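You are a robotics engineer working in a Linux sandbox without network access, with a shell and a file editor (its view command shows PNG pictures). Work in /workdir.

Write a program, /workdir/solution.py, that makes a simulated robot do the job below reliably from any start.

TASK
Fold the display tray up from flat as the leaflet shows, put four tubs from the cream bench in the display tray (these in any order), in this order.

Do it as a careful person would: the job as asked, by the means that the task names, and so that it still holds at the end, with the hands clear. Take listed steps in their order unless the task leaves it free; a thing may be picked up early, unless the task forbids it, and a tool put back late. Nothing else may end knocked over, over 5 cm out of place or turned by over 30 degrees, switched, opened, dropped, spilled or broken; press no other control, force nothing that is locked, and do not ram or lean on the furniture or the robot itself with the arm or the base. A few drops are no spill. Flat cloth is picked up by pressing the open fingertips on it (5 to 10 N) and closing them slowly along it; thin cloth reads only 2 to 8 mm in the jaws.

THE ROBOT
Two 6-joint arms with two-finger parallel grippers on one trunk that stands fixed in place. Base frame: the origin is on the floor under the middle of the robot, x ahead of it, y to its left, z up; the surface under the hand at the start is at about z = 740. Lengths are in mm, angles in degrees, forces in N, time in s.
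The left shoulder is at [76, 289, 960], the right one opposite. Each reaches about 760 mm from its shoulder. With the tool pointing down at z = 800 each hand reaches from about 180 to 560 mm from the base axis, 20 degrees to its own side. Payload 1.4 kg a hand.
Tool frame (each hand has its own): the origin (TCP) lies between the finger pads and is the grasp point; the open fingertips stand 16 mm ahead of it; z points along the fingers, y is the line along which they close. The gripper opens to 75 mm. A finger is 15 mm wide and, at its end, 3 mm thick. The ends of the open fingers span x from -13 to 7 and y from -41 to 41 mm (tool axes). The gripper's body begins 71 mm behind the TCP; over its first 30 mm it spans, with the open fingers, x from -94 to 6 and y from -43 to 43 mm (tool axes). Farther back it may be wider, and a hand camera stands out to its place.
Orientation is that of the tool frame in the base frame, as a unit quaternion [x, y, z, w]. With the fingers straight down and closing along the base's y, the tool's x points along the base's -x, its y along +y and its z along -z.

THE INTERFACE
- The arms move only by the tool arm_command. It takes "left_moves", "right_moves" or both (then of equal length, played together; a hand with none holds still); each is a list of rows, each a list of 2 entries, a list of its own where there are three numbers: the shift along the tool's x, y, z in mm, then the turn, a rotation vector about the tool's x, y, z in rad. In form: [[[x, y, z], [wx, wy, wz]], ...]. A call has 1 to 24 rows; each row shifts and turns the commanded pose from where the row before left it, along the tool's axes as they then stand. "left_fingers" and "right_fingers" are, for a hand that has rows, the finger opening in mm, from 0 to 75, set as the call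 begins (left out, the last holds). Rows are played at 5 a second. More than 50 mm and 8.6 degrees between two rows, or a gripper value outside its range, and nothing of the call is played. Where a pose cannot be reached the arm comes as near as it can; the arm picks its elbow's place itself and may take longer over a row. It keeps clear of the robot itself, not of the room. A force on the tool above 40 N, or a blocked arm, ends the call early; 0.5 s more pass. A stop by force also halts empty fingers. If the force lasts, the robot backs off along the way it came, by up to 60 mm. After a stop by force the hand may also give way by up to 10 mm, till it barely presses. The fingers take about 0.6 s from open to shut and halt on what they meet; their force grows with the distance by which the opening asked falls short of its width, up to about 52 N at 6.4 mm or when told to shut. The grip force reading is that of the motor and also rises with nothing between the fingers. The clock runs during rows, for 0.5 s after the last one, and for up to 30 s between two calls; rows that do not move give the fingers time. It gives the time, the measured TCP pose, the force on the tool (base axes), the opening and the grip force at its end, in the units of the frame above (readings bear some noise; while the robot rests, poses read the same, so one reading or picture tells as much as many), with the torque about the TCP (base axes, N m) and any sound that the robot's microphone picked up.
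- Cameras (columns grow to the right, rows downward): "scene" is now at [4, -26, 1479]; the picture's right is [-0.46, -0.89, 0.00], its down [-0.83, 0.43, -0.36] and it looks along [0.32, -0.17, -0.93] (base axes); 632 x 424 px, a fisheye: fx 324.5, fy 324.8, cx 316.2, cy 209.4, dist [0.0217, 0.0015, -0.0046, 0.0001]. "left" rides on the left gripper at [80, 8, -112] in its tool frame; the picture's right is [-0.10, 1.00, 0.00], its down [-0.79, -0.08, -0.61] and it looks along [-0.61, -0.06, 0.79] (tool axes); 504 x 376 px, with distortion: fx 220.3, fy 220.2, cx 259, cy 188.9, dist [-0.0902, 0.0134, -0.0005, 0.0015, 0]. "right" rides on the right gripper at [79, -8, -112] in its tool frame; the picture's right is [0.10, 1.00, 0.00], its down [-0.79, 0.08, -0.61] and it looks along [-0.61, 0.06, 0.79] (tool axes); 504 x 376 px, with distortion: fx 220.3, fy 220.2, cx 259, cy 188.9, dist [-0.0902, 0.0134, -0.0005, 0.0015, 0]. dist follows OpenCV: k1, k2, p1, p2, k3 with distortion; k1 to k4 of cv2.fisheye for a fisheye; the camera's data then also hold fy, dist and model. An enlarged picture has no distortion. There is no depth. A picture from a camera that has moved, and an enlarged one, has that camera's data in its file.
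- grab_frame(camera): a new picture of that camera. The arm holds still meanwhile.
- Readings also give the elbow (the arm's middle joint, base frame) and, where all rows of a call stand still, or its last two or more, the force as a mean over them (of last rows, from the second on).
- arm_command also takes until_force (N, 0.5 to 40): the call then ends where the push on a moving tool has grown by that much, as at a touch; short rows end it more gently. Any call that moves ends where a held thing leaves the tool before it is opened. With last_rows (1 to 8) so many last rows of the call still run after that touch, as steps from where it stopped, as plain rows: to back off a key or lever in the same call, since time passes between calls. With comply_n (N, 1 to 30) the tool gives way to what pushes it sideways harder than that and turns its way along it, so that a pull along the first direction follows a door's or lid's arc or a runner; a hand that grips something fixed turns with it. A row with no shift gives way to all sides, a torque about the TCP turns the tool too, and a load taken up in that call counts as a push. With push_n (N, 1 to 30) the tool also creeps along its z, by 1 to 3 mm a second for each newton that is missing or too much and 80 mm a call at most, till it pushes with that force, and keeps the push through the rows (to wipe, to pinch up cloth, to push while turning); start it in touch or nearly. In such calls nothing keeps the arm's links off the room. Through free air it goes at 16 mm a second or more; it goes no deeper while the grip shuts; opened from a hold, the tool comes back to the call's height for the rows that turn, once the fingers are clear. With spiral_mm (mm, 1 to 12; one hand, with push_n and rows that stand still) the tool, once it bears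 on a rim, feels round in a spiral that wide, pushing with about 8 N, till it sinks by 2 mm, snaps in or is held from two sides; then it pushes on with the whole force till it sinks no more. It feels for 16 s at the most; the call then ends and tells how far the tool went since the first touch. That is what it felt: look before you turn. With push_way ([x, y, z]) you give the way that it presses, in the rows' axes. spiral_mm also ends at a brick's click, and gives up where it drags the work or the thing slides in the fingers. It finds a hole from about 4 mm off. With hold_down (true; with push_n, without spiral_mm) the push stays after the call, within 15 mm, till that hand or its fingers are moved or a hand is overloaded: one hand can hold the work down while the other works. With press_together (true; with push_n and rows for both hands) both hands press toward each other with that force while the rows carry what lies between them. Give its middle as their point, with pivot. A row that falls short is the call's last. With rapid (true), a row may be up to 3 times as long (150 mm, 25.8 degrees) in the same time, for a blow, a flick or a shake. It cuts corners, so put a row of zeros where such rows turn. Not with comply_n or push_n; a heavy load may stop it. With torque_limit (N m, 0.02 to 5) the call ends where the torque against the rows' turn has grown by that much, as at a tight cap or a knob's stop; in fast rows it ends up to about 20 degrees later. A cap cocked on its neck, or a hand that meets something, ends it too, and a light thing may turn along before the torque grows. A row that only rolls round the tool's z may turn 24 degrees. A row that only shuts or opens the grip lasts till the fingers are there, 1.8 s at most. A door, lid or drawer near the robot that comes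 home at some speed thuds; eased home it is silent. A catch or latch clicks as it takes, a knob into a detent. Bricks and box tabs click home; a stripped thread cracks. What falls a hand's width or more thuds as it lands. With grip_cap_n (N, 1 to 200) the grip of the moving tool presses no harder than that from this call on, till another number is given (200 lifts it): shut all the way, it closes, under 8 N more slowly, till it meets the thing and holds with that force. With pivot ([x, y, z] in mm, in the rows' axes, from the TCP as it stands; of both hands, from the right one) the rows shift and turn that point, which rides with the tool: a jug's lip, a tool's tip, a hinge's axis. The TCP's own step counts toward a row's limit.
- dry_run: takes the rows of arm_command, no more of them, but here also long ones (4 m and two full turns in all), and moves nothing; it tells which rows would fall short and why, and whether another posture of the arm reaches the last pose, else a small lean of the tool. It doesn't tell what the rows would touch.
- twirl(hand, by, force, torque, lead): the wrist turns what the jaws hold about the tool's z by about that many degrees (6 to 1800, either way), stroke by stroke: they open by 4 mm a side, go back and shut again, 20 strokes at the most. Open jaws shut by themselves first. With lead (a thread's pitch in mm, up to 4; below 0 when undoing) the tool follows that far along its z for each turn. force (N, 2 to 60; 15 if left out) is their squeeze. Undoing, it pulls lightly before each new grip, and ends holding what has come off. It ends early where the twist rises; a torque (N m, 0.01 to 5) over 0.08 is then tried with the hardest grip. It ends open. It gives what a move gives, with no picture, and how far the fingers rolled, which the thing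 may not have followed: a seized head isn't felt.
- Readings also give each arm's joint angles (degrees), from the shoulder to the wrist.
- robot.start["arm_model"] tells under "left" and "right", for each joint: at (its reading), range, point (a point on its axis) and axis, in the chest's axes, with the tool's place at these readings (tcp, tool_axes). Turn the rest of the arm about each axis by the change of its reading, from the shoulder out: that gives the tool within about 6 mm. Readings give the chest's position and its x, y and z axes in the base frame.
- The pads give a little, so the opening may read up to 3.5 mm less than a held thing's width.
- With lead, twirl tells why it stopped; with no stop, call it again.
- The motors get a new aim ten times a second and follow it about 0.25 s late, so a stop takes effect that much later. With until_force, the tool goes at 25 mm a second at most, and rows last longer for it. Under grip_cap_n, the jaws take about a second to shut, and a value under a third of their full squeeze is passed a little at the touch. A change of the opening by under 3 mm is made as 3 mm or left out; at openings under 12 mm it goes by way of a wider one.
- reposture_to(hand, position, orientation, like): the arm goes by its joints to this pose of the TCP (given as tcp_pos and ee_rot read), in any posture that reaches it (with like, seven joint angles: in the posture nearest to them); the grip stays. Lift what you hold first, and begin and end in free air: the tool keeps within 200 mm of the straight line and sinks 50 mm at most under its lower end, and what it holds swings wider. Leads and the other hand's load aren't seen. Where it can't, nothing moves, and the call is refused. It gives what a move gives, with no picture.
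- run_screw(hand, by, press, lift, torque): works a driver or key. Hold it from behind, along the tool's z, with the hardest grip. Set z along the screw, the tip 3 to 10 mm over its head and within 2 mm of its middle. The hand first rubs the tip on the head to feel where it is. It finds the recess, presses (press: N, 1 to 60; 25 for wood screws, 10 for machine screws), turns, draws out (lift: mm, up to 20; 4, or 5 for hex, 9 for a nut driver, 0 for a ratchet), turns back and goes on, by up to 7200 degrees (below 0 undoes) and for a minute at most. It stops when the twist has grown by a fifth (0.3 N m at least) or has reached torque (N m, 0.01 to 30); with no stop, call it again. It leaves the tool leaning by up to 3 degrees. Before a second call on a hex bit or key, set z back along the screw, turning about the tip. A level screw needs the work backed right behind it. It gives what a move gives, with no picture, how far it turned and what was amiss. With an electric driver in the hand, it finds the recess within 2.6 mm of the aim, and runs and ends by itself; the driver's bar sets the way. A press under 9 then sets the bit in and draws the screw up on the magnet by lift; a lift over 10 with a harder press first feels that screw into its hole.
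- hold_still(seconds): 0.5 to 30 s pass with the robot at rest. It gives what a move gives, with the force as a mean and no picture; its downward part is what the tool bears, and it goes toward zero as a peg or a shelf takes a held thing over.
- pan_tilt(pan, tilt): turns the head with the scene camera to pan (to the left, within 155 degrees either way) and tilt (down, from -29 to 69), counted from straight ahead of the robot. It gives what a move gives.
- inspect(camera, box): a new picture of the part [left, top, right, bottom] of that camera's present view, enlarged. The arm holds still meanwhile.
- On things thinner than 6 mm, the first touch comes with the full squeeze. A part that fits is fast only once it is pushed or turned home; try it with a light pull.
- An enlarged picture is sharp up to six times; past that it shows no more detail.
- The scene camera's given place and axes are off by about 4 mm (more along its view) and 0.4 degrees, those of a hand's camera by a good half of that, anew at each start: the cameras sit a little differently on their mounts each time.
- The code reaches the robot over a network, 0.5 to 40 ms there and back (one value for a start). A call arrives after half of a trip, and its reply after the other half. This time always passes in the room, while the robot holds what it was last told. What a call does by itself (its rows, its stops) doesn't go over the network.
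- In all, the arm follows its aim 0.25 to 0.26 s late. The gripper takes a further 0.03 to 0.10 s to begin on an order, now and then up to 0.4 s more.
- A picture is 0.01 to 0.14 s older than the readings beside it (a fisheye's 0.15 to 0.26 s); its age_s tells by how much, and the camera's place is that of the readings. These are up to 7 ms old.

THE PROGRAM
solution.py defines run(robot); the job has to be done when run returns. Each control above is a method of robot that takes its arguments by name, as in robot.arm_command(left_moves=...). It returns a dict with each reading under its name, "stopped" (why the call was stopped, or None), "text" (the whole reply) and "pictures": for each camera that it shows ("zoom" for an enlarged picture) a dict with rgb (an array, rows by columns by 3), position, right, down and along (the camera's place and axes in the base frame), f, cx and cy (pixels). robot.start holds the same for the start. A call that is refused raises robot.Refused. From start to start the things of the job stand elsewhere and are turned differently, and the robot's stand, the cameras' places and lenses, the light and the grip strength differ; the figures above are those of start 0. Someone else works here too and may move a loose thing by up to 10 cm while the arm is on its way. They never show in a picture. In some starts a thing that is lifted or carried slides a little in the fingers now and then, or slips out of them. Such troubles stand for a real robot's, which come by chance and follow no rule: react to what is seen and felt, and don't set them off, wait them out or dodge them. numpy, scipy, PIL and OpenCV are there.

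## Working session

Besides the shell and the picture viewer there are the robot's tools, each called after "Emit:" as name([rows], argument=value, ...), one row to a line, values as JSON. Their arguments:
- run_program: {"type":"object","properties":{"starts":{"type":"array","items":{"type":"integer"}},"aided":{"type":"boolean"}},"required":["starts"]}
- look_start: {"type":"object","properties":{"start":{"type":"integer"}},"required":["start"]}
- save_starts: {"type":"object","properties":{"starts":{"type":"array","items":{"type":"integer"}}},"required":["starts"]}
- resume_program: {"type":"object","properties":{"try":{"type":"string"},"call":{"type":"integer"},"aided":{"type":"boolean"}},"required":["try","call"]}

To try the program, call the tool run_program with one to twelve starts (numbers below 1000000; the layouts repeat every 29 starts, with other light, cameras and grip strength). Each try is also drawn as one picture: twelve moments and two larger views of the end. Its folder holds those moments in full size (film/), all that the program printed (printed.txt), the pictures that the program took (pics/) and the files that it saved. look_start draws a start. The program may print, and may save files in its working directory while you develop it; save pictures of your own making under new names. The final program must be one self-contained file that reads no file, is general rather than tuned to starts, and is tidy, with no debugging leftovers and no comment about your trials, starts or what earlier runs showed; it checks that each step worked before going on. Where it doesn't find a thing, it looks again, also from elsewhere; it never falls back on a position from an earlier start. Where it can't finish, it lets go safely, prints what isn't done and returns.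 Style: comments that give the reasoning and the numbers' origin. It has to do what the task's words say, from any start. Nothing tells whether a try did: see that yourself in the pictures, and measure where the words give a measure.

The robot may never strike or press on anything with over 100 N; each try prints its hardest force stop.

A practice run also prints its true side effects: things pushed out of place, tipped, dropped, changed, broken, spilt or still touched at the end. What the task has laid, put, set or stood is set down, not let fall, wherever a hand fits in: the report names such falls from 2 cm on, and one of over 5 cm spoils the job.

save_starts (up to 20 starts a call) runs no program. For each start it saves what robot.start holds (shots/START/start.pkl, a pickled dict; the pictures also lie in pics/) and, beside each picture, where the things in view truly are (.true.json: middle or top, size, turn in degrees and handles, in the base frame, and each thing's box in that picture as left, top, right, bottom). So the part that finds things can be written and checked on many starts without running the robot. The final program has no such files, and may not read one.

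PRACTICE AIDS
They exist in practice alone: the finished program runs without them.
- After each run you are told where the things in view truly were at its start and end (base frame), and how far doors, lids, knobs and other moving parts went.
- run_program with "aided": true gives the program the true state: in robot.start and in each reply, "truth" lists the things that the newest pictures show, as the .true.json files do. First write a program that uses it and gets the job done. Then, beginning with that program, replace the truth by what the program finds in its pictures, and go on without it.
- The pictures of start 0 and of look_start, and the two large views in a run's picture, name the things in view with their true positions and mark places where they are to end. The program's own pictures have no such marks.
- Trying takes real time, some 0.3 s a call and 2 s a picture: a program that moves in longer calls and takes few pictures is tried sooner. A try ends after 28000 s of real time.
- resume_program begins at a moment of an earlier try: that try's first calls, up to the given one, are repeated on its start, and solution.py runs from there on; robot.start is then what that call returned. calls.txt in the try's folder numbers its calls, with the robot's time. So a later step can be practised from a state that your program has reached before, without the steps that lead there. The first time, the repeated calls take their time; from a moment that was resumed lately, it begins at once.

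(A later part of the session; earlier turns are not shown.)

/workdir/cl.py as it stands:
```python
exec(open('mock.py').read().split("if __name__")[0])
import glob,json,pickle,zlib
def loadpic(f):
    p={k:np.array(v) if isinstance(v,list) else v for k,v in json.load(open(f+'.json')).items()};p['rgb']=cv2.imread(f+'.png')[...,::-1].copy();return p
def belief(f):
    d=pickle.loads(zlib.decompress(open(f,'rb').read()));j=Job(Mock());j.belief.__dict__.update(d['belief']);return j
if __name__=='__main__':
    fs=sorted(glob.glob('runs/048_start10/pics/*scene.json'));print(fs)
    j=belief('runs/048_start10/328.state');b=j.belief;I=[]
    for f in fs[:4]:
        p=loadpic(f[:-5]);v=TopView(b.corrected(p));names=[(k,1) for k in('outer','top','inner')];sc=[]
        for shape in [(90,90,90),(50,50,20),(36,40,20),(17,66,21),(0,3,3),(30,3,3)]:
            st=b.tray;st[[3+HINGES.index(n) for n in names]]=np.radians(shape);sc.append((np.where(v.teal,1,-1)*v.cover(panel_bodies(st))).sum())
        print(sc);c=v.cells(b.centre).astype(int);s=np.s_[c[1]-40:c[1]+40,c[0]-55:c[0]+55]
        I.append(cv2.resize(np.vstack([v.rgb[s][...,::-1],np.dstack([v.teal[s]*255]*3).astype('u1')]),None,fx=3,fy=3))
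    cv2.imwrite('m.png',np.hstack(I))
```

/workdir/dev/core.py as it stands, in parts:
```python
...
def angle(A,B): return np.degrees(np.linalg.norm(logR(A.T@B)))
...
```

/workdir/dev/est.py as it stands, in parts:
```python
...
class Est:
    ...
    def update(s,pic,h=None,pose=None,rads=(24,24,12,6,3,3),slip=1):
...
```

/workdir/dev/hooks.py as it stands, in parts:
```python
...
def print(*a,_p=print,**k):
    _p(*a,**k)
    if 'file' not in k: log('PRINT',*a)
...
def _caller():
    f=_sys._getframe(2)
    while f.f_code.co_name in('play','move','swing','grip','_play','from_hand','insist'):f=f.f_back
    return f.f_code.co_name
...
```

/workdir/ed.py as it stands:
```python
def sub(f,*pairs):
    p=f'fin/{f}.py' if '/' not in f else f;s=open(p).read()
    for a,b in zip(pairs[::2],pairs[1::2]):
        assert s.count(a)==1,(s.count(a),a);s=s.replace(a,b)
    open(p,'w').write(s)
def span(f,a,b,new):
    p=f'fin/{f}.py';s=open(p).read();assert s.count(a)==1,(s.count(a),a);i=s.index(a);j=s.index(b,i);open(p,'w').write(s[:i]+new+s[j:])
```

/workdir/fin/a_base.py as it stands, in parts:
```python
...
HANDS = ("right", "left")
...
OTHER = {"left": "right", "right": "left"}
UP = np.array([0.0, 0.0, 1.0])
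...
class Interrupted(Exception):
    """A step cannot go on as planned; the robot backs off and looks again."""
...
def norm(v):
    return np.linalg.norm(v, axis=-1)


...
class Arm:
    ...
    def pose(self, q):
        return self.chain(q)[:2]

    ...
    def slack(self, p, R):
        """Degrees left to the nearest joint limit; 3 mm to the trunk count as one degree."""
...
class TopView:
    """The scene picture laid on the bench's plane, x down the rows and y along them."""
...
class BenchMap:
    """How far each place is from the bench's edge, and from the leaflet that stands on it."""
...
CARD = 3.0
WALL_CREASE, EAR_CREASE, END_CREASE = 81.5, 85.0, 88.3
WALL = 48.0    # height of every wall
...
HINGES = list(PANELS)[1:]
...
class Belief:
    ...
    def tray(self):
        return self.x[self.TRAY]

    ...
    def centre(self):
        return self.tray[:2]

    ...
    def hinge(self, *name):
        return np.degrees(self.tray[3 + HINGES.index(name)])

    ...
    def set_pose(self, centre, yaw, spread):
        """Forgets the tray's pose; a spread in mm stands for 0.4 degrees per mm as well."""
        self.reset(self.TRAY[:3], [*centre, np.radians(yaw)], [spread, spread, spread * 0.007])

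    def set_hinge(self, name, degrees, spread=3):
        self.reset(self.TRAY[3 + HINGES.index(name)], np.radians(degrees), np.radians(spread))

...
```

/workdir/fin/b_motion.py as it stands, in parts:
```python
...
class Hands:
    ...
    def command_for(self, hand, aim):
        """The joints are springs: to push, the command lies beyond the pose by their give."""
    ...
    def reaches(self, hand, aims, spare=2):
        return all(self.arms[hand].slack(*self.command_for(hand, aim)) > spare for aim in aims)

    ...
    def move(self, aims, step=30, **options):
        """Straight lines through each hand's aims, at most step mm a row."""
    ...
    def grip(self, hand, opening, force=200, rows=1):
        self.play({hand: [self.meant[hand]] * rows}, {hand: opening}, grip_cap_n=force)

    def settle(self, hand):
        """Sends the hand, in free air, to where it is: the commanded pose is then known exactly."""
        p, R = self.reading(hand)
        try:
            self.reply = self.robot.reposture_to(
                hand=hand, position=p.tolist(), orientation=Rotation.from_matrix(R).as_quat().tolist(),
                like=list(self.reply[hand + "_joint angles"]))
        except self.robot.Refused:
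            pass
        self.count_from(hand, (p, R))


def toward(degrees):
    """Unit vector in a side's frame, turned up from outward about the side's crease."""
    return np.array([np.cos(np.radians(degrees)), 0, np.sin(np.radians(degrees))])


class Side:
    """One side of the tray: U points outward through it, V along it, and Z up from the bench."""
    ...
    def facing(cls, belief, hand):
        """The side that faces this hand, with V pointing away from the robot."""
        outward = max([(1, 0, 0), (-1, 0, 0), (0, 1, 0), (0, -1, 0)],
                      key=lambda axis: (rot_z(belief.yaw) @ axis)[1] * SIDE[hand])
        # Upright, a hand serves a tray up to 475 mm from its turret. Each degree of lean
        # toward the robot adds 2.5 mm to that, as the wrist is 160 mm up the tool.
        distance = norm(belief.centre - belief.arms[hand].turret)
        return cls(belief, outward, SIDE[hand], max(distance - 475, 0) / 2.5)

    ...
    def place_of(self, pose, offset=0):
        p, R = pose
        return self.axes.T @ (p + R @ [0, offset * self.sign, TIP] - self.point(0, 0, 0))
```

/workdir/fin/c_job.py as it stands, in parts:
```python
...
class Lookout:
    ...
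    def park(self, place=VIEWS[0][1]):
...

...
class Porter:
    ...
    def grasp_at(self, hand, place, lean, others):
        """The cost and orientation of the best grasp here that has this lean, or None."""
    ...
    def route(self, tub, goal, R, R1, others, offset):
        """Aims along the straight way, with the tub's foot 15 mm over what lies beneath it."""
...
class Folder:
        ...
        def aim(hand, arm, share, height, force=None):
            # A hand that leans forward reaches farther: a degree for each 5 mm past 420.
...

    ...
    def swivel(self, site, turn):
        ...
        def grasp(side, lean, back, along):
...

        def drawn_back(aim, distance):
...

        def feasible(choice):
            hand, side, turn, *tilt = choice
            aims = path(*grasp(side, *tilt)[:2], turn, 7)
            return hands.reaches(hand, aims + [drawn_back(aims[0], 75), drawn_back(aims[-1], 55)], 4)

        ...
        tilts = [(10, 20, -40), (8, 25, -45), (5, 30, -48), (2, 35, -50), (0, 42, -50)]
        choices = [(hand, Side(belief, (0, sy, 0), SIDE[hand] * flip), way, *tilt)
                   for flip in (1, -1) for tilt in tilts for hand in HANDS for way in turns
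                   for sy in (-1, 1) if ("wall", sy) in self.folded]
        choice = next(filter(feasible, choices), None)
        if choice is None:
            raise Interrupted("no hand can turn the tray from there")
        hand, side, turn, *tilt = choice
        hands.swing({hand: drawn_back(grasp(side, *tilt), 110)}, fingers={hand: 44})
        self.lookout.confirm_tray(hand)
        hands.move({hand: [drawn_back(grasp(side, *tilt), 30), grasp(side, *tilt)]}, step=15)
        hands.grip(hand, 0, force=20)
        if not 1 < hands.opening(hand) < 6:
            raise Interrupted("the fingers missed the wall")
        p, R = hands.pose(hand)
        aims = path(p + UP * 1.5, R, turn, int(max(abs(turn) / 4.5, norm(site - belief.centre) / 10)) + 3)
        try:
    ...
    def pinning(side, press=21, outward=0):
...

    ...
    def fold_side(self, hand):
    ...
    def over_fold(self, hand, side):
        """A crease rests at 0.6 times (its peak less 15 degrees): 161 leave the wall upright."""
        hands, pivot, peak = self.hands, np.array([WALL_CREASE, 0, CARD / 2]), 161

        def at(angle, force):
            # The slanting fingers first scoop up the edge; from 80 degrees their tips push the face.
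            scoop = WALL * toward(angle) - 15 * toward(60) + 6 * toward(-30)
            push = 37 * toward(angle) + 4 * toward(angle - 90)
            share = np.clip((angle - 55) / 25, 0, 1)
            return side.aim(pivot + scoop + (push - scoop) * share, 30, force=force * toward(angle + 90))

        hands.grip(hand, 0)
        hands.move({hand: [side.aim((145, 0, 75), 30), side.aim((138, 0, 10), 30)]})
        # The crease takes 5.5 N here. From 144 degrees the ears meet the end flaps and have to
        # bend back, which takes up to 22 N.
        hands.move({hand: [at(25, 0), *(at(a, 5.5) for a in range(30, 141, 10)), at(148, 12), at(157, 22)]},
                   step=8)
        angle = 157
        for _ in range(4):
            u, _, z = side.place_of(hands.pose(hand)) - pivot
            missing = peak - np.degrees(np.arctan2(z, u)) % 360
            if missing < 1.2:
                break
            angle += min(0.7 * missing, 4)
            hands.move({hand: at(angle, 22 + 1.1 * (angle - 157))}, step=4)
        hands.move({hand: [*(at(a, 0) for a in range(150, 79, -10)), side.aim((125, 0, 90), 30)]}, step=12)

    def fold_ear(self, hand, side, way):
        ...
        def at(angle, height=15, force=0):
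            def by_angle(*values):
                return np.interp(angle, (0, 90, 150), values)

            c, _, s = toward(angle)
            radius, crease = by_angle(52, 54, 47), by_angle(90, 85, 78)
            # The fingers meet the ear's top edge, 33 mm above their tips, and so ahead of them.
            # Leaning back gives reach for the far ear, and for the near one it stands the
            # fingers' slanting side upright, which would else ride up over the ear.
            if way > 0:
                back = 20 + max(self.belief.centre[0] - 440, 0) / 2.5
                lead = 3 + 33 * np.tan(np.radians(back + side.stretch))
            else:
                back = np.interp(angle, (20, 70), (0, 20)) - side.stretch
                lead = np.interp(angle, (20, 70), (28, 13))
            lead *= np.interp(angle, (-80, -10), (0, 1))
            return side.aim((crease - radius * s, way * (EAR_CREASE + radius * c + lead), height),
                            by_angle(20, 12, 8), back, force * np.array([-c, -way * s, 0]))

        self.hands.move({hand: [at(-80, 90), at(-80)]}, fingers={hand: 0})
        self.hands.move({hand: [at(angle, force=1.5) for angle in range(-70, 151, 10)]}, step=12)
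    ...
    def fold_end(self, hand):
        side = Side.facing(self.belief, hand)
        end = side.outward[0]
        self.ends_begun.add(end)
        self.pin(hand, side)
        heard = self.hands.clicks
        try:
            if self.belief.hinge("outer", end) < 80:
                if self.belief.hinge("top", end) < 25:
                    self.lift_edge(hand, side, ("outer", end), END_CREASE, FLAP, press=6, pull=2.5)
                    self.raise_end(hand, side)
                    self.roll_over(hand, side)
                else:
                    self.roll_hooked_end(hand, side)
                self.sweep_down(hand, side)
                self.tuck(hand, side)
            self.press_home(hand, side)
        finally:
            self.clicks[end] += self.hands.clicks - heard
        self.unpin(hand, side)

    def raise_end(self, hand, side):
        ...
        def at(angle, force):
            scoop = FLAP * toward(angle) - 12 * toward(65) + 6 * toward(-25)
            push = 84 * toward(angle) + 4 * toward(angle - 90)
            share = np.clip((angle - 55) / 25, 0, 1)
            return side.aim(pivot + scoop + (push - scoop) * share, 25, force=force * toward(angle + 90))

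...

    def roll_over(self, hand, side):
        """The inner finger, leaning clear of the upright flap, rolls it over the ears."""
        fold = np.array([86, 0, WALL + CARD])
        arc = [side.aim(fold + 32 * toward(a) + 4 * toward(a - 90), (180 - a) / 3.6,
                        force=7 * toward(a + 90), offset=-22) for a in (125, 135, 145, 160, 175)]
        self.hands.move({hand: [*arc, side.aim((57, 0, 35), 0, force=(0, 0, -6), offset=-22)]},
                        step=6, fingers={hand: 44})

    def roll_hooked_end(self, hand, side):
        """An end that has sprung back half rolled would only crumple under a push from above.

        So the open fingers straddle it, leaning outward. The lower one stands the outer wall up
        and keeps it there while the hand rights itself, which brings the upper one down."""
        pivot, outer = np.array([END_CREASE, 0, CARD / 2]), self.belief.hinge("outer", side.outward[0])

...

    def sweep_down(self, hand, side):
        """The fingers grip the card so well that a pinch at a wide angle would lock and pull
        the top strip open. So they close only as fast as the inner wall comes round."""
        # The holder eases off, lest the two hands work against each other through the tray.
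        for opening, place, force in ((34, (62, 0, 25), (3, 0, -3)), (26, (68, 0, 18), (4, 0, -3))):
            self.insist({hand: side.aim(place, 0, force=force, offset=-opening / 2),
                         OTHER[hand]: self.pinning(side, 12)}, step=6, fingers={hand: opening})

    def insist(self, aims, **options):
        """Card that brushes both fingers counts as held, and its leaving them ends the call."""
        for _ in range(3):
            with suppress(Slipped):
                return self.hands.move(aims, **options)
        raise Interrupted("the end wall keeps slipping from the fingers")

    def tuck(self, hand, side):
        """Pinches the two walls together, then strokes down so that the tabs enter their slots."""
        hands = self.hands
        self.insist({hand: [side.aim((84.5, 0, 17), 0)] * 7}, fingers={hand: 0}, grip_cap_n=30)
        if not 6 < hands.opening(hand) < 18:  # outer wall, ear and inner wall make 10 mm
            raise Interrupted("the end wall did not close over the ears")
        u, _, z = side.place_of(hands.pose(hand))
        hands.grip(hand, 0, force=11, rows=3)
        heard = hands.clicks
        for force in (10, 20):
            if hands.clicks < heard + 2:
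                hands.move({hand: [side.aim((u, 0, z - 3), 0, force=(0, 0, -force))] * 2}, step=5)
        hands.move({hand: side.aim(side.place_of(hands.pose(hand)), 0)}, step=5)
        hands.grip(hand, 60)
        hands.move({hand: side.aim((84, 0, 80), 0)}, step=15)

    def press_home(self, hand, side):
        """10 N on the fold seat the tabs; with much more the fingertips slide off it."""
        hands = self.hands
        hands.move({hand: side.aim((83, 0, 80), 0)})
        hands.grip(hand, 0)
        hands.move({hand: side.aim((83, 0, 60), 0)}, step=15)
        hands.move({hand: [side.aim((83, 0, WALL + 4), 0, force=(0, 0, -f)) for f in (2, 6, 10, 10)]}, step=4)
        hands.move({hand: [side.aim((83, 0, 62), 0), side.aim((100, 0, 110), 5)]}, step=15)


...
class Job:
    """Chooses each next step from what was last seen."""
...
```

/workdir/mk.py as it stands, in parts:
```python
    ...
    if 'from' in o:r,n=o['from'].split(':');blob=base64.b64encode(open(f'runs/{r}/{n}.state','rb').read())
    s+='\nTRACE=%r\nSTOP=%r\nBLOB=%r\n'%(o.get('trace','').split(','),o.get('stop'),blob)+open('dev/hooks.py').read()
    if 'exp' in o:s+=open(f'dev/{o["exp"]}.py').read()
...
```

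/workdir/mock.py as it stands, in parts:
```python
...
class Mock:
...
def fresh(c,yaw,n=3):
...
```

View /workdir/m.png

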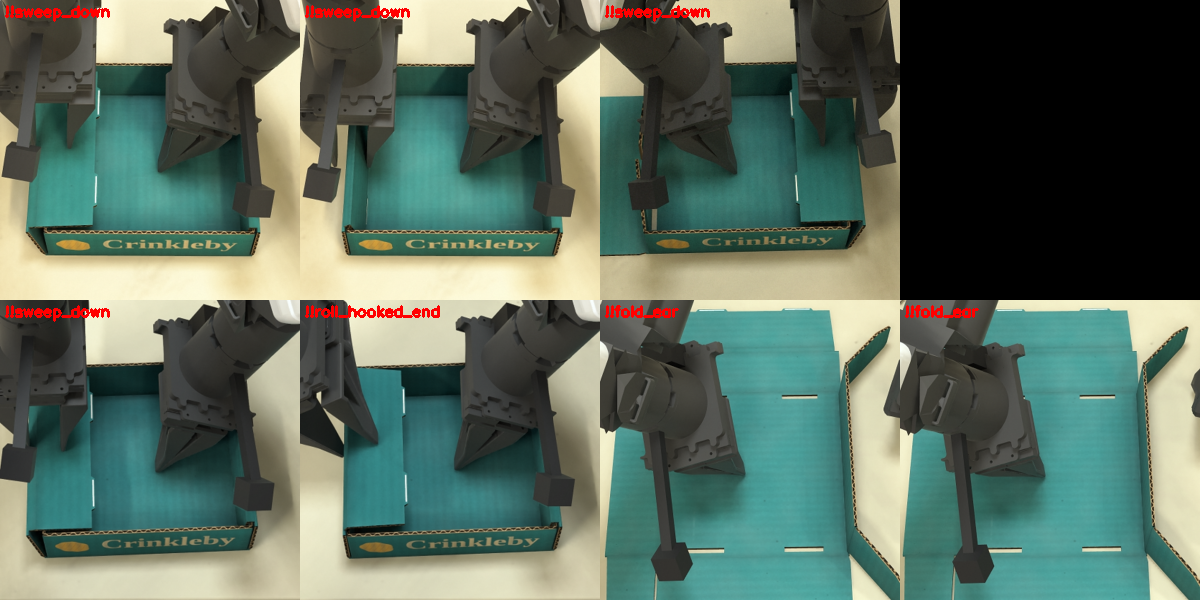

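```bash
cd /workdir && sed -n '/^PRINT fold_end/,$p' runs/051_start2/log.txt | cut -c1-200 | head -36; echo; sed -n '/STEP 121/,/STEP 171/p' runs/051_start17/log.txt | cut -c1-170 | grep -v -E "pin |lift_edge"; grep -E "STEP|found" runs/051_start17/log.txt | cut -c1-190|head -18; grep -B3 -A5 "no hand" runs/051_start1/log.txt | cut -c1-200
```

```text
PRINT fold_end was interrupted: stopped in row 2 (right hand): the force on the tool passed its limit at 41 N (the readings are from after the stop); the commanded pose is now the measured one
 252   391 back_off    r [84.6 -1.1 50.3] L [-1  1] e [-0.1 -0.2  3.2] F [0 0 2] w 60.3 0.0
 253   392 back_off    r [ 87.7  -3.  109.2] L [-2  0] e [ 3.  -1.3 -9.9] F [ 1  0 -2] w 60.3 0.1
reposture right [ 0.  -0.2  1. ] None
 255   395 back_off    l [ 15.   -1.2 118.7] L [26  1] e [-0.5  1.  -1.9] F [-2  1 -3] w 0.0 43.4
reposture left [-1.7  0.3  0.1] None
   see scene True q 0.75 m 2 [437.3  -6.3] -89.0 [86 82 87 88 80 86 91 90 90  0  0  0] | T (443,-5,741|-89) lbe=84 liw=8 low=48 lwt=50 rbe=82
   found [ 394.8 -356.2] [457.5 345.2] [360.8 362.2] [ 492.6 -353.8] filled 0 | T  (402,-357,780) (500,-354,780) (364,363,780) (461,346,780)
STEP 259 t 400 real 553 fold_end right site [435.   0.]
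 260   404 pin         l [ 8.4  0.2 94.8] L [25  1] e [-1.8  0.2 -0.2] F [ 2 -7  1] w 0.0 43.4
   see left True q 0.53 m 4 [438.3  -4.3] -88.9 [86 82 87 88 80 86 91 90 90  0  0  0] | T (443,-5,741|-89) bw=86 fw=86 lbe=84 lfe=84 liw=8 low=48 lwt=50 rbe=82 rfe=84
 263   406 pin         l [10.9 -2.2 12.8] L [25  0] e [ 0.8 -2.   0.8] F [-1 -1  2] w 0.0 44.1
 264   408 pin         l [12.  -6.5 -0.4] L [25  0] e [-23.7   1.   23.6] F [ 2  0 26] w 0.0 43.4
 265   411 pin         r [150.8  -0.8 108.7] L [5 2] e [ 0.9 -0.8 -1.3] F [ 1 -6 -1] w 60.3 0.1
   see right False q 0.32 m 3 [438.3  -4.3] -88.9 [86 82 87 88 80 86 91 90 90  0  0  0] | T (443,-5,741|-89) bw=86 fw=86 lbe=84 lfe=84 liw=8 low=48 lwt=50 rbe=82 rfe=84
   see scene True q 0.69 m 1 [437.3  -6.3] -89.0 [86 82 87 88 80 86 91 90 90  0  0  0] | T (443,-5,741|-89) bw=86 fw=86 lbe=84 lfe=84 liw=8 low=48 lwt=50 rbe=82 rfe=84
 269   413 press_home  r [82.6 -0.3 80.6] L [0 1] e [-0.3 -0.3  0.6] F [ 3 -8  1] w 60.3 0.1
 270   414 press_home  r [105.1  -1.1  82.5] L [-6  1] e [20.6 -1.3  1.6] F [ 7 -3  4] w 2.6 56.6
 271   415 press_home  r [115.2  -1.1  63.8] L [-8  1] e [30.  -1.4  2.5] F [8 3 8] w 2.2 57.0
 272   417 press_home  r [118.4  -1.6  46.4] L [-9  2] e [29.7 -1.   1.6] F [7 2 4] w 2.2 56.9
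 273   419 press_home  r [104.4  -0.  100. ] L [3 1] e [  3.8  -0.  -10.2] F [ -2   5 -13] w 1.9 57.4
 274   420 unpin       l [ 7.9 -0.5 11.8] L [26  1] e [-1.9 -0.3  3.6] F [ 2 -1  1] w 0.0 44.4
 275   422 unpin       l [ 17.2   2.9 100.8] L [26  1] e [-2.6  2.9  0.7] F [-1  0 -3] w 0.0 44.4
   see scene False q 0.00 m 0 [437.3  -6.3] -89.0 [86 82 87 88 80 86 90 90 90  0  0  0] | T (244,-321,832|89 tilt 29) bw=88 fw=82 lbe=81 lfe=81 liw=6 low=22 lwt=33 rbe=82 rfe=83
   see scene False q 0.23 m 2 [ 276. -468.] 89.0 [86 82 87 88 80 86 90 90 90  0  0  0] | T (244,-321,832|89 tilt 29) bw=88 fw=82 lbe=81 lfe=81 liw=6 low=22 lwt=33 rbe=82 rfe=83
   see scene False q 0.07 m 6 [ 276. -468.] 89.0 [86 82 87 88 80 86  0  3  3  0  0  0] | T (172,-404,915|77 tilt 32) bw=88 fw=82 lbe=80 lfe=81 liw=9 low=22 lwt=44 rbe=81 rfe=83
   see scene False q 0.08 m 5 [ 224. -448.] -89.0 [86 82 87 88 80 86 30  3  3  0  0  0] | T (172,-404,915|77 tilt 32) bw=88 fw=82 lbe=80 lfe=81 liw=9 low=22 lwt=44 rbe=81 rfe=83
 286   432 back_off    r [  89.2 -138.9  254.1] L [1 0] e [-0.2 -3.3  0. ] F [-1  0 -2] w 59.6 0.1 heard: thud
reposture right [0.2 0.2 0. ] None
reposture left [0.1 0.1 0. ] None
PRINT Stopped, because the right hand cannot get to [ 330. -330. 1080.]. Not done: end wall 1, end wall 2, 4 of the tubs.
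END t 433 real 628

STEP 121 t 165 real 223 fold_side right site [465.  30.]
   see left True q 1.00 m 1 [479.8  32. ] 0.9  | T (484,28,742|1) 
   see right True q 0.76 m 2 [481.5  30.1] 1.1  | T (485,27,741|1) 
   see right True q 0.74 m 1 [481.4  30. ] 1.2 [18  0  0  0  0  0  0  0  0  0  0  0] | T (486,24,741|1) bw=18
 138   190 over_fold   r [130.9   1.9  77.4] L [14 24] e [ 1.5  2.  -0.2] F [ 0 -1 -1] w 0.0 38.6
 139   192 over_fold   r [138.4  -0.8   7.7] L [27 24] e [ 0.3 -0.8 -2.3] F [1 1 1] w 0.0 38.2
 141   198 over_fold   r [51.2 -3.8 12.8] L [27 23] e [-4.1 27.1 19.9] F [11 -1 22] w 0.0 38.8
 142   199 over_fold   r [50.9 -4.1 11.8] L [27 23] e [-5.6 28.6 21.4] F [12 -1 27] w 0.0 38.9
 143   203 over_fold   r [125.2   2.7  90.8] L [27 24] e [0.2 2.7 0.8] F [-1  0 -3] w 0.0 38.5
   angle ('wall', np.int64(-1)) 84 | T (487,25,741|1) bw=86 lbe=-38 rbe=-38
 145   205 fold_ear    r [139.4  89.8  15.4] L [11 58] e [-1.7 -3.8  0.9] F [  8 -13  30] w 0.0 38.6
!! fold_ear stopped in row 3 (right hand): the force on the tool passed its limit at 45 N (the readings are from after the stop); the commanded pose is now the measured o
 146   206 fold_ear    r [135.4  94.1   5.8] L [12 54] e [0. 0. 0.] F [  5 -14  19] w 0.0 38.6
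   SNAP 0 !!fold_ear (487,24,741|1) bw=86 lbe=-38
PRINT fold_side was interrupted: stopped in row 3 (right hand): the force on the tool passed its limit at 45 N (the readings are from after the stop); the commanded pose 
 148   209 back_off    r [138.   76.1 130.7] L [12 56] e [-1.6 -2.1  4.2] F [ 0  0 -3] w 0.0 38.4
reposture right [-1.5 -0.3 -1.7] None
 150   213 back_off    l [ 10.5   5.8 159.3] L [34 27] e [-2.7 14.1 36.6] F [-1  0 -3] w 0.0 38.2
reposture left [-2.   0.1 -1.6] None
   see scene True q 0.98 m 1 [481.   28.4] 1.1 [ 86 -38 -38   0   0   0   0   0   0   0   0   0] | T (487,24,741|1) rbe=-38
   found [ 614.4 -327.6] [359.6 390.4] [ 634.3 -205.9] [241.9 223.8] filled 0 | T  (621,-335,780) (365,386,780) (641,-213,780) (247,219,780)
STEP 154 t 217 real 310 fold_side right site [465.  30.]
   see left True q 0.90 m 1 [481.4  28. ] 0.9 [ 86 -38 -38   0   0   0   0   0   0   0   0   0] | T (487,24,741|1) bw=85 lbe=-38 rbe=-38
   see right True q 0.76 m 3 [484.   26.2] 1.2 [ 86 -38 -38   0   0   0   0   0   0   0   0   0] | T (488,22,741|1) bw=85 rbe=-38
!! fold_ear stopped in row 11 (right hand): the force on the tool passed its limit at 43 N (the readings are from after the stop); the commanded pose is now the measured 
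 163   233 fold_ear    r [136.2  88.2  16.9] L [12 58] e [0. 0. 0.] F [3 0 6] w 0.0 0.0
   SNAP 1 !!fold_ear (488,22,741|1) bw=85 lbe=-38
PRINT fold_side was interrupted: stopped in row 11 (right hand): the force on the tool passed its limit at 43 N (the readings are from after the stop); the commanded pose
 165   235 back_off    r [140.4  75.1 128.9] L [11 59] e [-0.1  3.6  1.7] F [ 0  1 -3] w 0.0 0.1
reposture right [-1.6 -0.5 -2.7] None
 167   239 back_off    l [  8.5   2.7 159.8] L [34 28] e [-5.3 14.9 37.1] F [ 0  0 -2] w 0.0 38.9
reposture left [-2.2 -0.1 -1.3] None
   see scene True q 0.98 m 0 [481.9  26.6] 1.1 [ 86 -38 -38   0   0   0   0   0   0   0   0   0] | T (488,22,741|1) rbe=-38
   found [ 614.7 -327.4] [359.1 390.4] [ 634.3 -205.6] [241.6 223.8] filled 0 | T  (621,-335,780) (365,386,780) (641,-213,780) (247,219,780)
STEP 171 t 243 real 350 fold_side right site [465.  30.]
   found [ 521.1 -190.6] [361.5 323.7] [ 622.6 -151.4] [299.4  47. ] filled 0 | T  (523,-199,780) (625,-159,780) (301,40,780) (362,317,780)
STEP 5 t 4 real 6 calibrate site None
   found [ 519.7 -192.5] [358.3 321.2] [ 621.1 -153. ] [297.1  44.5] filled 0 | T  (523,-199,780) (625,-159,780) (301,40,780) (362,317,780)
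STEP 38 t 46 real 53 stand_aside [ 519.7 -192.5] site [465.  30.]
   found [ 616.7 -328.5] [358.5 321.2] [ 621.2 -152.9] [297.2  44.6] filled 0 | T  (621,-335,780) (625,-159,780) (301,40,780) (362,317,780)
STEP 51 t 65 real 74 stand_aside [358.5 321.2] site [465.  30.]
   found [ 616.9 -328.5] [361.9 389.4] [ 621.2 -152.9] [297.2  44.5] filled 0 | T  (621,-335,780) (365,386,780) (301,40,780) (625,-159,780)
STEP 64 t 80 real 96 stand_aside [ 621.2 -152.9] site [465.  30.]
   found [ 616.7 -328.5] [362.  389.4] [ 636.6 -206.6] [297.2  44.5] filled 0 | T  (621,-335,780) (365,386,780) (641,-213,780) (301,40,780)
STEP 77 t 99 real 122 stand_aside [297.2  44.5] site [465.  30.]
   found [ 616.8 -328.4] [361.9 389.4] [ 636.6 -206.5] [244.2 223.3] filled 0 | T  (621,-335,780) (365,386,780) (641,-213,780) (247,219,780)
STEP 93 t 118 real 151 drag [465.  30.] 56.92360614121486 site [465.  30.]
   found [ 616.4 -328.4] [362.1 389.6] [ 636.4 -206.6] [244.3 223.3] filled 0 | T  (621,-335,780) (365,386,780) (641,-213,780) (247,219,780)
STEP 103 t 135 real 179 drag [465.  30.] 16.653268582802212 site [465.  30.]
   found [ 615.7 -328.5] [361.1 389.6] [ 635.6 -206.7] [243.4 223.1] filled 0 | T  (621,-335,780) (365,386,780) (641,-213,780) (247,219,780)
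STEP 112 t 151 real 203 drag [465.  30.] 2.856690785365302 site [465.  30.]
   found [ 615.2 -328.4] [360.1 389.7] [ 634.9 -206.5] [242.5 223.1] filled 0 | T  (621,-335,780) (365,386,780) (641,-213,780) (247,219,780)
STEP 121 t 165 real 223 fold_side right site [465.  30.]
   see scene True q 0.71 m 3 [432.  -6.] 89.7 [87 84 86 88 80 87 89 90 90 91 90 90] | T (438,-1,741|-89) lbe=90 liw=95 low=89 lwt=84 rbe=90 rwt=86
   found [ 377.8 -380.5] [368.  360.8] [475.9 358.9] [ 480.  -355.1] filled 0 | T  (492,-350,780) (367,366,780) (475,365,780) (390,-377,780)
STEP 321 t 489 real 783 stand_in_tray site [430.   0.]
PRINT stand_in_tray was interrupted: no hand can carry that tub
reposture right [-1.1  0.1  0.1] None
reposture left [ 0.4 -0.1 -0.1] None
   see scene True q 0.75 m 2 [431.9  -6. ] 89.7 [87 84 86 88 80 87 89 90 90 91 90 90] | T (438,-1,741|-89) lbe=90 liw=95 low=89 lwt=84 rbe=90 rwt=86
   found [ 377.9 -380.5] [367.8 361. ] [475.8 358.9] [ 480. -355.] filled 0 | T  (492,-350,780) (367,366,780) (475,365,780) (390,-377,780)
STEP 327 t 492 real 791 stand_in_tray site [430.   0.]
```

View /workdir/runs/051_start17/film.png

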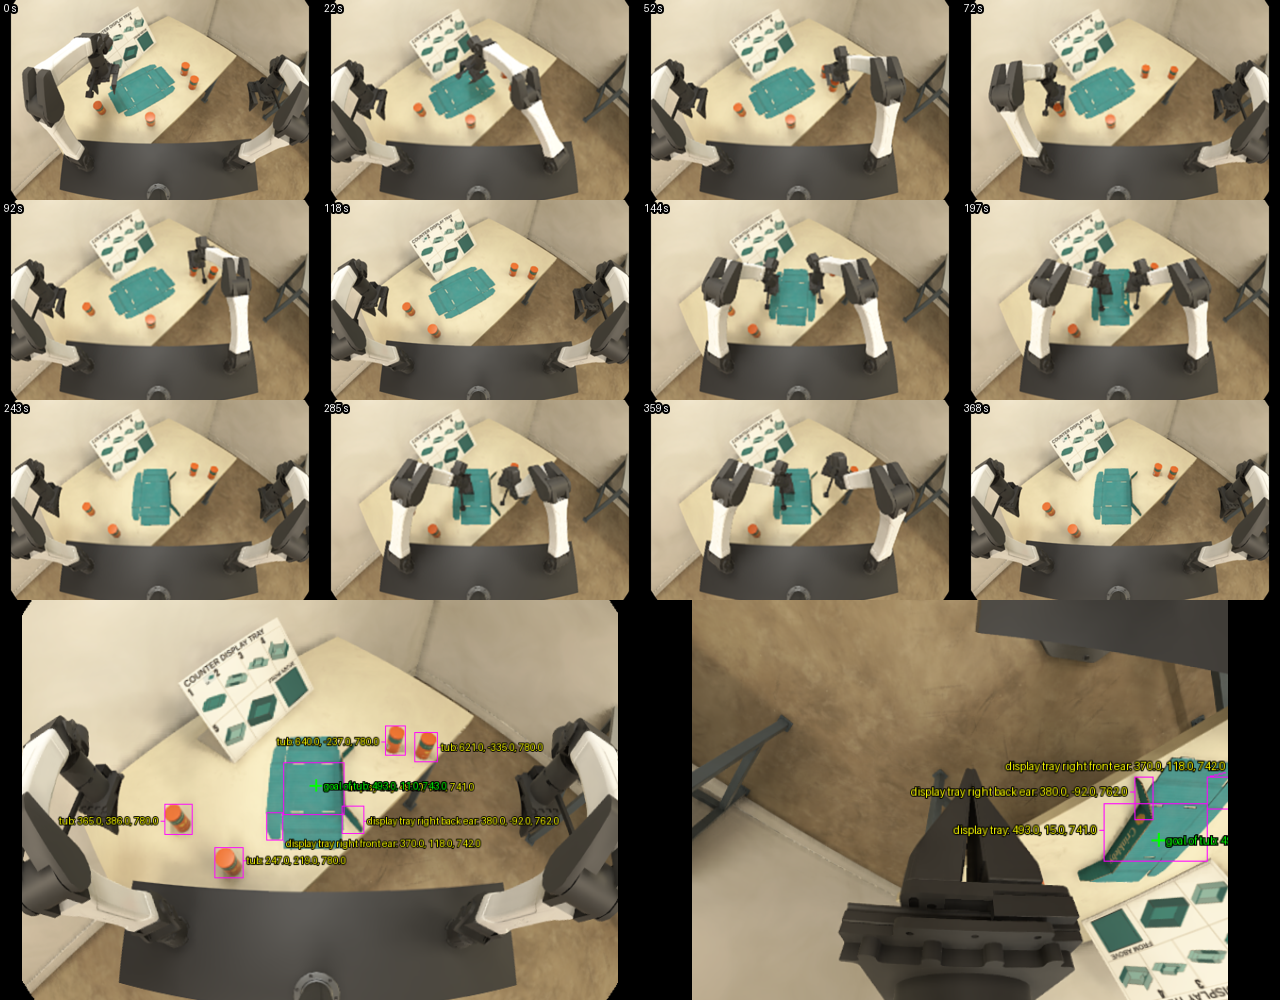

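```bash
cd /workdir && cat mock.py; python3 - <<'EOF'
exec(open('mock.py').read().split("if __name__")[0])
j=Job(Mock())
for h,a in j.hands.arms.items():print(h,a.turret,np.degrees(a.limits).round().tolist(),a.shoulder,a.links,a.wrist)
EOF
```

```text
import pickle,sys,inspect as I
exec(''.join(open(f'fin/{f}.py').read() for f in('a_base','b_motion','c_job')))
np.set_printoptions(precision=1,suppress=True,linewidth=160)
class Mock:
    Refused=KeyError
    def __init__(s,n=3):
        s.start=pickle.load(open(f'shots/{n}/start.pkl','rb'));s.r=dict(s.start);s.worst={};s.t=0
        s.c={h:(np.array(s.r[h+'_tcp_pos'],float),Rotation.from_quat(s.r[h+'_ee_rot']).as_matrix()) for h in HANDS}
    def arm_command(s,**kw):
        st=[f.function for f in I.stack(0)[1:6]];name=[f for f in st if f not in('play','move','swing','grip')][0]
        n=max(len(kw.get(h+'_moves',[])) for h in HANDS);s.t+=n/5+.5
        for i in range(n):
            for h in HANDS:
                if h+'_moves' not in kw:continue
                d,w=kw[h+'_moves'][i];assert norm(d)<50 and norm(w)<.15,(name,d,w)
                p,R=s.c[h];s.c[h]=(p+R@d,R@rot(w));k=(name,h[0]);sl=s.job.hands.arms[h].slack(*s.c[h])
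                s.worst[k]=min(s.worst.get(k,99),sl)
        for h in HANDS:
            s.r[h+'_tcp_pos']=s.c[h][0];s.r[h+'_ee_rot']=Rotation.from_matrix(s.c[h][1]).as_quat()
            if h+'_fingers' in kw:s.r[h+'_gripper_width']={'tuck':10,'swivel':2.5,'pick':46}.get(name,0) if kw[h+'_fingers']==0 else kw[h+'_fingers']
        s.r['text']='';s.r['stopped']=None;return dict(s.r)
def fresh(c,yaw,n=3):
    m=Mock(n);j=m.job=Job(m);b=j.belief;b.set_pose(c,yaw,1);L=j.lookout
    L.confirm_tray=lambda h:0;L.tray_from=lambda h:1;L.angle_of=lambda *a:85
    j.hands.reaches_=j.hands.reaches;L.park();return m,j
if __name__=='__main__':
  for cx in(365,450,470,490):
    for cy in(0,50):
      for dyaw in (-8,8):
        m,j=fresh((cx,cy),dyaw);err=''
        try:
            for h in HANDS:j.folder.fold_side(h);j.lookout.park()
            j.folder.swivel(np.array([cx,cy]),90);j.lookout.park();j.belief.set_pose((cx,cy),90+dyaw,1)
            for h in HANDS:j.folder.fold_end(h);j.lookout.park()
        except Interrupted as e:err=str(e)
        print(cx,cy,round(m.t),err,' '.join('%s/%s=%.0f'%(*k,v) for k,v in m.worst.items() if v<5))
right [  60.  -299.8] [[-148.0, 173.0], [-88.0, 118.0], [22.0, 175.0], [-88.0, 88.0], [2.0, 178.0], [-118.0, 118.0]] (20.00023309931236+960.2j) [100.9+243.9j 252.1 -10.3j   0.6 -74.j ] [ -44.    -0.  -166.3]
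left [ 60.  300.2] [[-148.0, 173.0], [-88.0, 118.0], [22.0, 175.0], [-88.0, 88.0], [2.0, 178.0], [-118.0, 118.0]] (20.002499834160478+960.2j) [ 19.8+263.3j 251.5 +19.2j   0.2 -74.j ] [ -44.    -0.  -166.3]
```

```bash
cd /workdir && cat > r1.py <<'EOF'
exec(open('mock.py').read().split("if __name__")[0])
def ear(side,angle,back,height=15):
    by=lambda *v:np.interp(angle,(0,90,150),v)
    c,_,s=toward(angle);radius,crease=by(52,54,47),by(90,85,78)
    lead=(3+(48-height)*np.tan(np.radians(back)))*np.interp(angle,(-80,-10),(0,1))
    return side.aim((crease-radius*s,EAR_CREASE+radius*c+lead,height),by(20,12,8),back,1.5*np.array([-c,-s,0]))
for cx,cy in((430,0),(450,0),(465,30),(481,30),(495,45)):
  for dy in(-7,7):
    m,j=fresh((cx,cy),dy);o=[]
    for h in HANDS:
        S=Side.facing(j.belief,h);st=S.stretch;S.stretch=0
        def least(f,R=range(0,70,2),spare=3):return next((b for b in R if j.hands.reaches(h,f(b),spare)),None)
        e=[least(lambda b:[ear(S,a,b,ht) for a in range(-80,151,10)]+[ear(S,120,b,95),ear(S,-80,b,90)]) for ht in(15,28)]
        hold=least(lambda b:[]) 
        k=h=='right' and 'left' or 'right'
        hold=next((b for b in range(0,50,2) if j.hands.reaches(k,[S.aim((-10,0,4),-25,b,force=(0,0,-21)),S.aim((-20,0,100),-25,b)],3)),None)
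        of=least(lambda b:[S.aim((47,0,15),30,b,force=(-8,0,-22)),S.aim((125,0,95),30,b),S.aim((150,0,110),5,b)])
        hk=[least(lambda b:[S.aim((91,0,42),L,b,force=(-5,0,0),offset=37),S.aim((185,0,80),L,b,offset=37),S.aim((120,0,15),L,b,offset=37),S.aim((91,0,42),L,b,force=(-5,0,0),offset=18)]) for L in(40,50,55)]
        o.append(f'{h[0]} stretch {st:.0f} ear {e} holder {hold} fold {of} hook {hk}')
    print(cx,cy,dy,' | '.join(o))
EOF
python3 r1.py
```

```text
430 0 -7 r stretch 0 ear [6, 6] holder 0 fold 0 hook [0, 0, 0] | l stretch 1 ear [16, 16] holder 0 fold 0 hook [0, 0, 0]
430 0 7 r stretch 0 ear [16, 16] holder 0 fold 0 hook [0, 0, 0] | l stretch 1 ear [6, 6] holder 0 fold 0 hook [0, 0, 0]
450 0 -7 r stretch 7 ear [10, 10] holder 0 fold 0 hook [0, 0, 0] | l stretch 7 ear [22, 20] holder 0 fold 0 hook [0, 0, 0]
450 0 7 r stretch 7 ear [22, 20] holder 0 fold 0 hook [0, 0, 0] | l stretch 7 ear [10, 10] holder 0 fold 0 hook [0, 0, 0]
465 30 -7 r stretch 19 ear [18, 16] holder 0 fold 0 hook [0, 0, 0] | l stretch 5 ear [24, 22] holder 0 fold 0 hook [0, 0, 0]
465 30 7 r stretch 19 ear [28, 26] holder 0 fold 0 hook [0, 0, 0] | l stretch 5 ear [12, 12] holder 0 fold 0 hook [0, 0, 0]
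481 30 -7 r stretch 24 ear [22, 20] holder 0 fold 0 hook [0, 0, 0] | l stretch 10 ear [28, 26] holder 0 fold 0 hook [0, 0, 2]
481 30 7 r stretch 24 ear [32, 30] holder 0 fold 2 hook [0, 0, 0] | l stretch 10 ear [16, 16] holder 2 fold 0 hook [0, 0, 0]
495 45 -7 r stretch 32 ear [28, 26] holder 0 fold 0 hook [0, 0, 0] | l stretch 12 ear [30, 28] holder 0 fold 0 hook [2, 4, 4]
495 45 7 r stretch 32 ear [40, 36] holder 0 fold 6 hook [0, 0, 0] | l stretch 12 ear [20, 18] holder 6 fold 0 hook [0, 0, 0]
```

```bash
cd /workdir && python3 - <<'EOF'
from ed import *
sub('c_job','''            if way > 0:
                back = 20 + max(self.belief.centre[0] - 440, 0) / 2.5
                lead = 3 + 33 * np.tan(np.radians(back + side.stretch))
            else:
                back = np.interp(angle, (20, 70), (0, 20)) - side.stretch
                lead = np.interp(angle, (20, 70), (28, 13))
''','''            if way > 0:
                back, lead = far_lean, 3 + 33 * np.tan(np.radians(far_lean))
            else:
                back, lead = np.interp(angle, (20, 70), (0, 20)), np.interp(angle, (20, 70), (28, 13))
''','''by_angle(20, 12, 8), back, force * np.array([-c, -way * s, 0]))

''','''by_angle(20, 12, 8), back - side.stretch, force * np.array([-c, -way * s, 0]))

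        # Past 44 degrees of lean the hand's camera would meet the bench.
        for far_lean in range(20, 45, 3):
            if self.hands.reaches(hand, [at(angle, force=1.5) for angle in range(-20, 81, 20)], 4):
                break
''')
EOF
cat > r2.py <<'EOF'
exec(open('mock.py').read().split("if __name__")[0])
old=Side.facing.__func__
for cx,cy in((430,0),(450,20),(465,30),(481,30),(495,45)):
 for ST in(0,8):
  def f(cls,b,h):
    s=old(cls,b,h);s.stretch=ST;return s
  Side.facing=classmethod(f);W={};err=''
  for dyaw in (-8,8):
        m,j=fresh((cx,cy),dyaw);j.hands.reaches=lambda h,a,s=2,r=j.hands.reaches:r(h,a,s) if s else True
        try:
            for h in HANDS:j.folder.fold_side(h);j.lookout.park()
            j.belief.set_pose((cx,cy),90+dyaw,1)
            for h in HANDS:j.folder.fold_end(h);j.lookout.park()
        except Exception as e:err=str(e)
        for k,v in m.worst.items():W[k]=min(W.get(k,99),v)
  print(cx,cy,ST,err,' '.join('%s/%s=%.0f'%(*k,v) for k,v in W.items() if v<5))
EOF
python3 r2.py
```

```text
430 0 0 the end wall did not close over the ears 
430 0 8 the end wall did not close over the ears 
450 20 0 the end wall did not close over the ears 
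450 20 8 the end wall did not close over the ears 
465 30 0 the end wall did not close over the ears roll_over/r=2
465 30 8 the end wall did not close over the ears 
481 30 0 unsupported operand type(s) for -: 'NoneType' and 'float' 
481 30 8 the end wall did not close over the ears 
495 45 0 unsupported operand type(s) for -: 'NoneType' and 'float' pin/l=3 lift_edge/r=3 roll_over/r=-99 insist/r=-99
495 45 8 the end wall did not close over the ears roll_over/r=1
```

```bash
cd /workdir && python3 - <<'EOF'
from ed import *
span('c_job','''            return side.aim(pivot + scoop + (push - scoop) * share, 25, force=force''','    def sweep_down','''            return side.aim(pivot + scoop + (push - scoop) * share, np.interp(angle, (50, 90), (25, 50)),
                            force=force * toward(angle + 90))

        self.hands.shut(hand)
        self.hands.move({hand: [side.aim((212, 0, 100), 25), side.aim((208, 0, 20), 25)]})
        self.hands.move({hand: [side.aim((202, 0, 6.5), 25), at(10, 0)]}, step=8)
        self.hands.move({hand: [at(angle, 2.5) for angle in np.linspace(15, 90, 12)]}, step=12)

    # An end is rolled with the fingers 40 mm apart and leaning outward by 50 degrees. The upper
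    # one then lies on the inner wall, and the lower one keeps the outer wall from swinging out.

    def bend_end(self, hand, side):
        """The fingers part while the upper one keeps its spot on the flap and bends it inward."""
        fold = np.array([86, 0, WALL + CARD])
        arc = [side.aim(fold + 28 * toward(a) + 4 * toward(a - 90), 50, force=8 * toward(a + 90), offset=-20)
               for a in range(95, 146, 10)]
        self.hands.move({hand: arc}, step=38, fingers={hand: 40})

    @staticmethod
    def propping(side, angle, lean, opening):
        """The lower finger against the outer wall, when that stands at this angle."""
        place = [END_CREASE, 0, CARD / 2] + 38 * toward(angle) + 2 * toward(angle - 90)
        return side.aim(place, lean, force=5 * toward(angle + 90), offset=opening / 2)

    def raise_bent_end(self, hand, side):
        """An end that has sprung back half rolled would only crumple under a push from above.

        So the wide open fingers straddle it, and the lower one stands the outer wall up."""
        outer = self.belief.hinge("outer", side.outward[0])
        beside = [END_CREASE, 0, CARD / 2] + WALL * toward(outer) + 10 * toward(-50)
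        self.hands.move({hand: [side.aim(beside + up * toward(40), 50, offset=37.5) for up in (70, -8)]},
                        step=20, fingers={hand: 75})
        self.hands.move({hand: [self.propping(side, a, 50, 75) for a in np.linspace(outer, 89, 6)]}, step=6)
        for opening in (63, 51, 40):
            self.insist({hand: self.propping(side, 88, 50, opening)}, fingers={hand: opening})

''')
span('c_job','    def sweep_down','    def insist(','''    def roll_over(self, hand, side):
        """The hand rights itself about the lower fingertip, then sweeps the inner wall down.

        The fingers grip the card so well that a pinch at a wide angle would lock and pull
        the top strip open. So they close only as fast as the inner wall comes round."""
        self.insist({hand: self.propping(side, 88, 0, 40)})
        # The holder eases off, lest the two hands work against each other through the tray.
        for opening, place, force in ((34, (61, 0, 25), (3, 0, -3)), (26, (68, 0, 17), (4, 0, -3))):
            self.insist({hand: side.aim(place, 0, force=force, offset=-opening / 2),
                         OTHER[hand]: self.pinning(side, 12)}, step=6, fingers={hand: opening})
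            if side.place_of(self.hands.pose(hand))[2] > place[2] + 10:
                raise Interrupted("the inner wall has jammed on the ears")

''')
span('c_job','        self.insist({hand: [side.aim((84.5, 0, 17)','        u, _, z = side.place_of(hands.pose(hand))\n        hands.grip(hand, 0, force=11','''        # Outer wall, ear and inner wall read 9 mm. The tabs drag on the base for the last 10 mm,
        # so the squeeze grows only as far as that takes: more would pull the top strip open.
        for squeeze in (28, 38, 50):
            self.insist({hand: [side.aim((84.5, 0, 16), 0)] * 8}, fingers={hand: 0}, grip_cap_n=squeeze)
            if hands.opening(hand) < 10.5:
                break
        if not 6 < hands.opening(hand) < 13:
            raise Interrupted("the end wall did not close over the ears")
''')
sub('c_job','''                    self.roll_over(hand, side)
                else:
                    self.roll_hooked_end(hand, side)
                self.sweep_down(hand, side)
''','''                    self.bend_end(hand, side)
                else:
                    self.raise_bent_end(hand, side)
                self.roll_over(hand, side)
''','push = 84 * toward(angle)','push = 78 * toward(angle)',
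'''        hands.move({hand: side.aim((83, 0, 80), 0)})
        hands.grip(hand, 0)
        hands.move({hand: side.aim((83, 0, 60), 0)}, step=15)
''','''        hands.shut(hand)
        hands.move({hand: [side.aim((83, 0, height), 0) for height in (90, 60)]}, step=15)
''','hands.move({hand: side.aim((84, 0, 80), 0)}, step=15)','hands.move({hand: side.aim((84, 0, 100), 0)}, step=15)',
'''        hands.grip(hand, 0)
        hands.move({hand: [side.aim((145, 0, 75), 30)''','''        hands.shut(hand)
        hands.move({hand: [side.aim((145, 0, 75), 30)''',
'drawn_back(aims[0], 75)','drawn_back(aims[0], 90)','drawn_back(grasp(side, *tilt), 110)','drawn_back(grasp(side, *tilt), 90)',
'hands.grip(hand, 0, force=11, rows=3)','hands.grip(hand, 0, force=12, rows=3)')
sub('b_motion','''    def settle(self, hand):''','''    def shut(self, hand):
        """Makes one blunt tip of the two fingers."""
        self.grip(hand, 0)
        if self.opening(hand) > 1:
            raise Interrupted("something is caught between the fingers")

    def settle(self, hand):''',
'''        # Upright, a hand serves a tray up to 475 mm from its turret. Each degree of lean
        # toward the robot adds 2.5 mm to that, as the wrist is 160 mm up the tool.
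''','''        # Upright, a hand serves a tray up to 500 mm from its turret. Each degree of lean
        # toward the robot adds 3 mm to that, as the wrist is 180 mm from the fingertips.
''','max(distance - 475, 0) / 2.5','max(distance - 500, 0) / 3')
sub('./mock.py',"if f not in('play','move','swing','grip')","if f not in('play','move','swing','grip','insist','shut')",
"for h in HANDS:j.folder.fold_end(h);j.lookout.park()","for h in HANDS:j.folder.fold_end(h);j.lookout.park();e=Side.facing(j.belief,h).outward[0];j.belief.set_hinge(('outer',e),48);j.belief.set_hinge(('top',e),48);j.folder.fold_end(h);j.lookout.park()",
"L.angle_of=lambda *a:85","L.angle_of=lambda *a:85;L.tray_from=lambda h:[b.set_hinge(n,20) for n in HINGES if n[0]=='zz'] or 1")
sub('dev/hooks.py',"'from_hand','insist')","'from_hand','insist','shut')")
EOF
python3 mock.py; cat > p1.py <<'EOF'
exec(open('cl.py').read().split("if __name__=='__main__':\n    fs")[0])
def job(f):
    d=pickle.loads(zlib.decompress(open(f,'rb').read()));m=Mock();m.start={**d['reply'],**d['start']};j=Job(m)
    for k,o in dict(job=j,belief=j.belief,hands=j.hands,lookout=j.lookout,folder=j.folder,porter=j.porter).items():o.__dict__.update(d[k])
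    L=j.lookout;L.scene=d['scene'];L.bench=B=BenchMap.__new__(BenchMap);B.edge,B.leaflet=(a.astype('f4') for a in d['bench']);B.view=TopView.__new__(TopView);return j
if __name__=='__main__':
  for f in('051_start1/321','051_start4/349'):
    j=job(f'runs/{f}.state');L=j.lookout;P=j.porter;tub=min(L.tubs,key=lambda p:norm(p-j.belief.centre));O=[o for o in L.tubs if o is not tub];print(tub,O)
    for goal in L.free:
        h='right' if tub[1]<0 else 'left';o=[]
        for lean in range(0,41,10):
            a=P.grasp_at(h,tub,lean,O);b=P.grasp_at(h,goal,lean,O)
            if a and b:
                R=P.route(tub,goal,a[1],b[1],O,UP*66);o.append(round(min(j.hands.arms[h].slack(*j.hands.command_for(h,x)) for x in R)))
            else:o.append((bool(a),bool(b)))
        print(goal,o)
EOF
python3 p1.py
```

```text
365 0 341  
365 0 342  
365 50 343  
365 50 343  fold_ear/l=-3
450 0 351  swivel/r=1
450 0 351  swivel/l=1
450 50 354  
450 50 352  
470 0 355  
470 0 354  
470 50 356  raise_bent_end/l=4
470 50 72 the right hand cannot get to [472.  33. 850.] 
490 0 360  
490 0 359  
490 50 361  lift_edge/l=-4 raise_end/l=-4 tuck/l=2 press_home/l=2 raise_bent_end/l=-99
490 50 73 the right hand cannot get to [492.  33. 850.] 
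[ 480.  -355.1] [array([ 377.8, -380.5]), array([368. , 360.8]), array([475.9, 358.9])]
[473.8 354.1] [array([ 474.4, -360. ]), array([372. , 356.8]), array([ 347.8, -358.5])]
```

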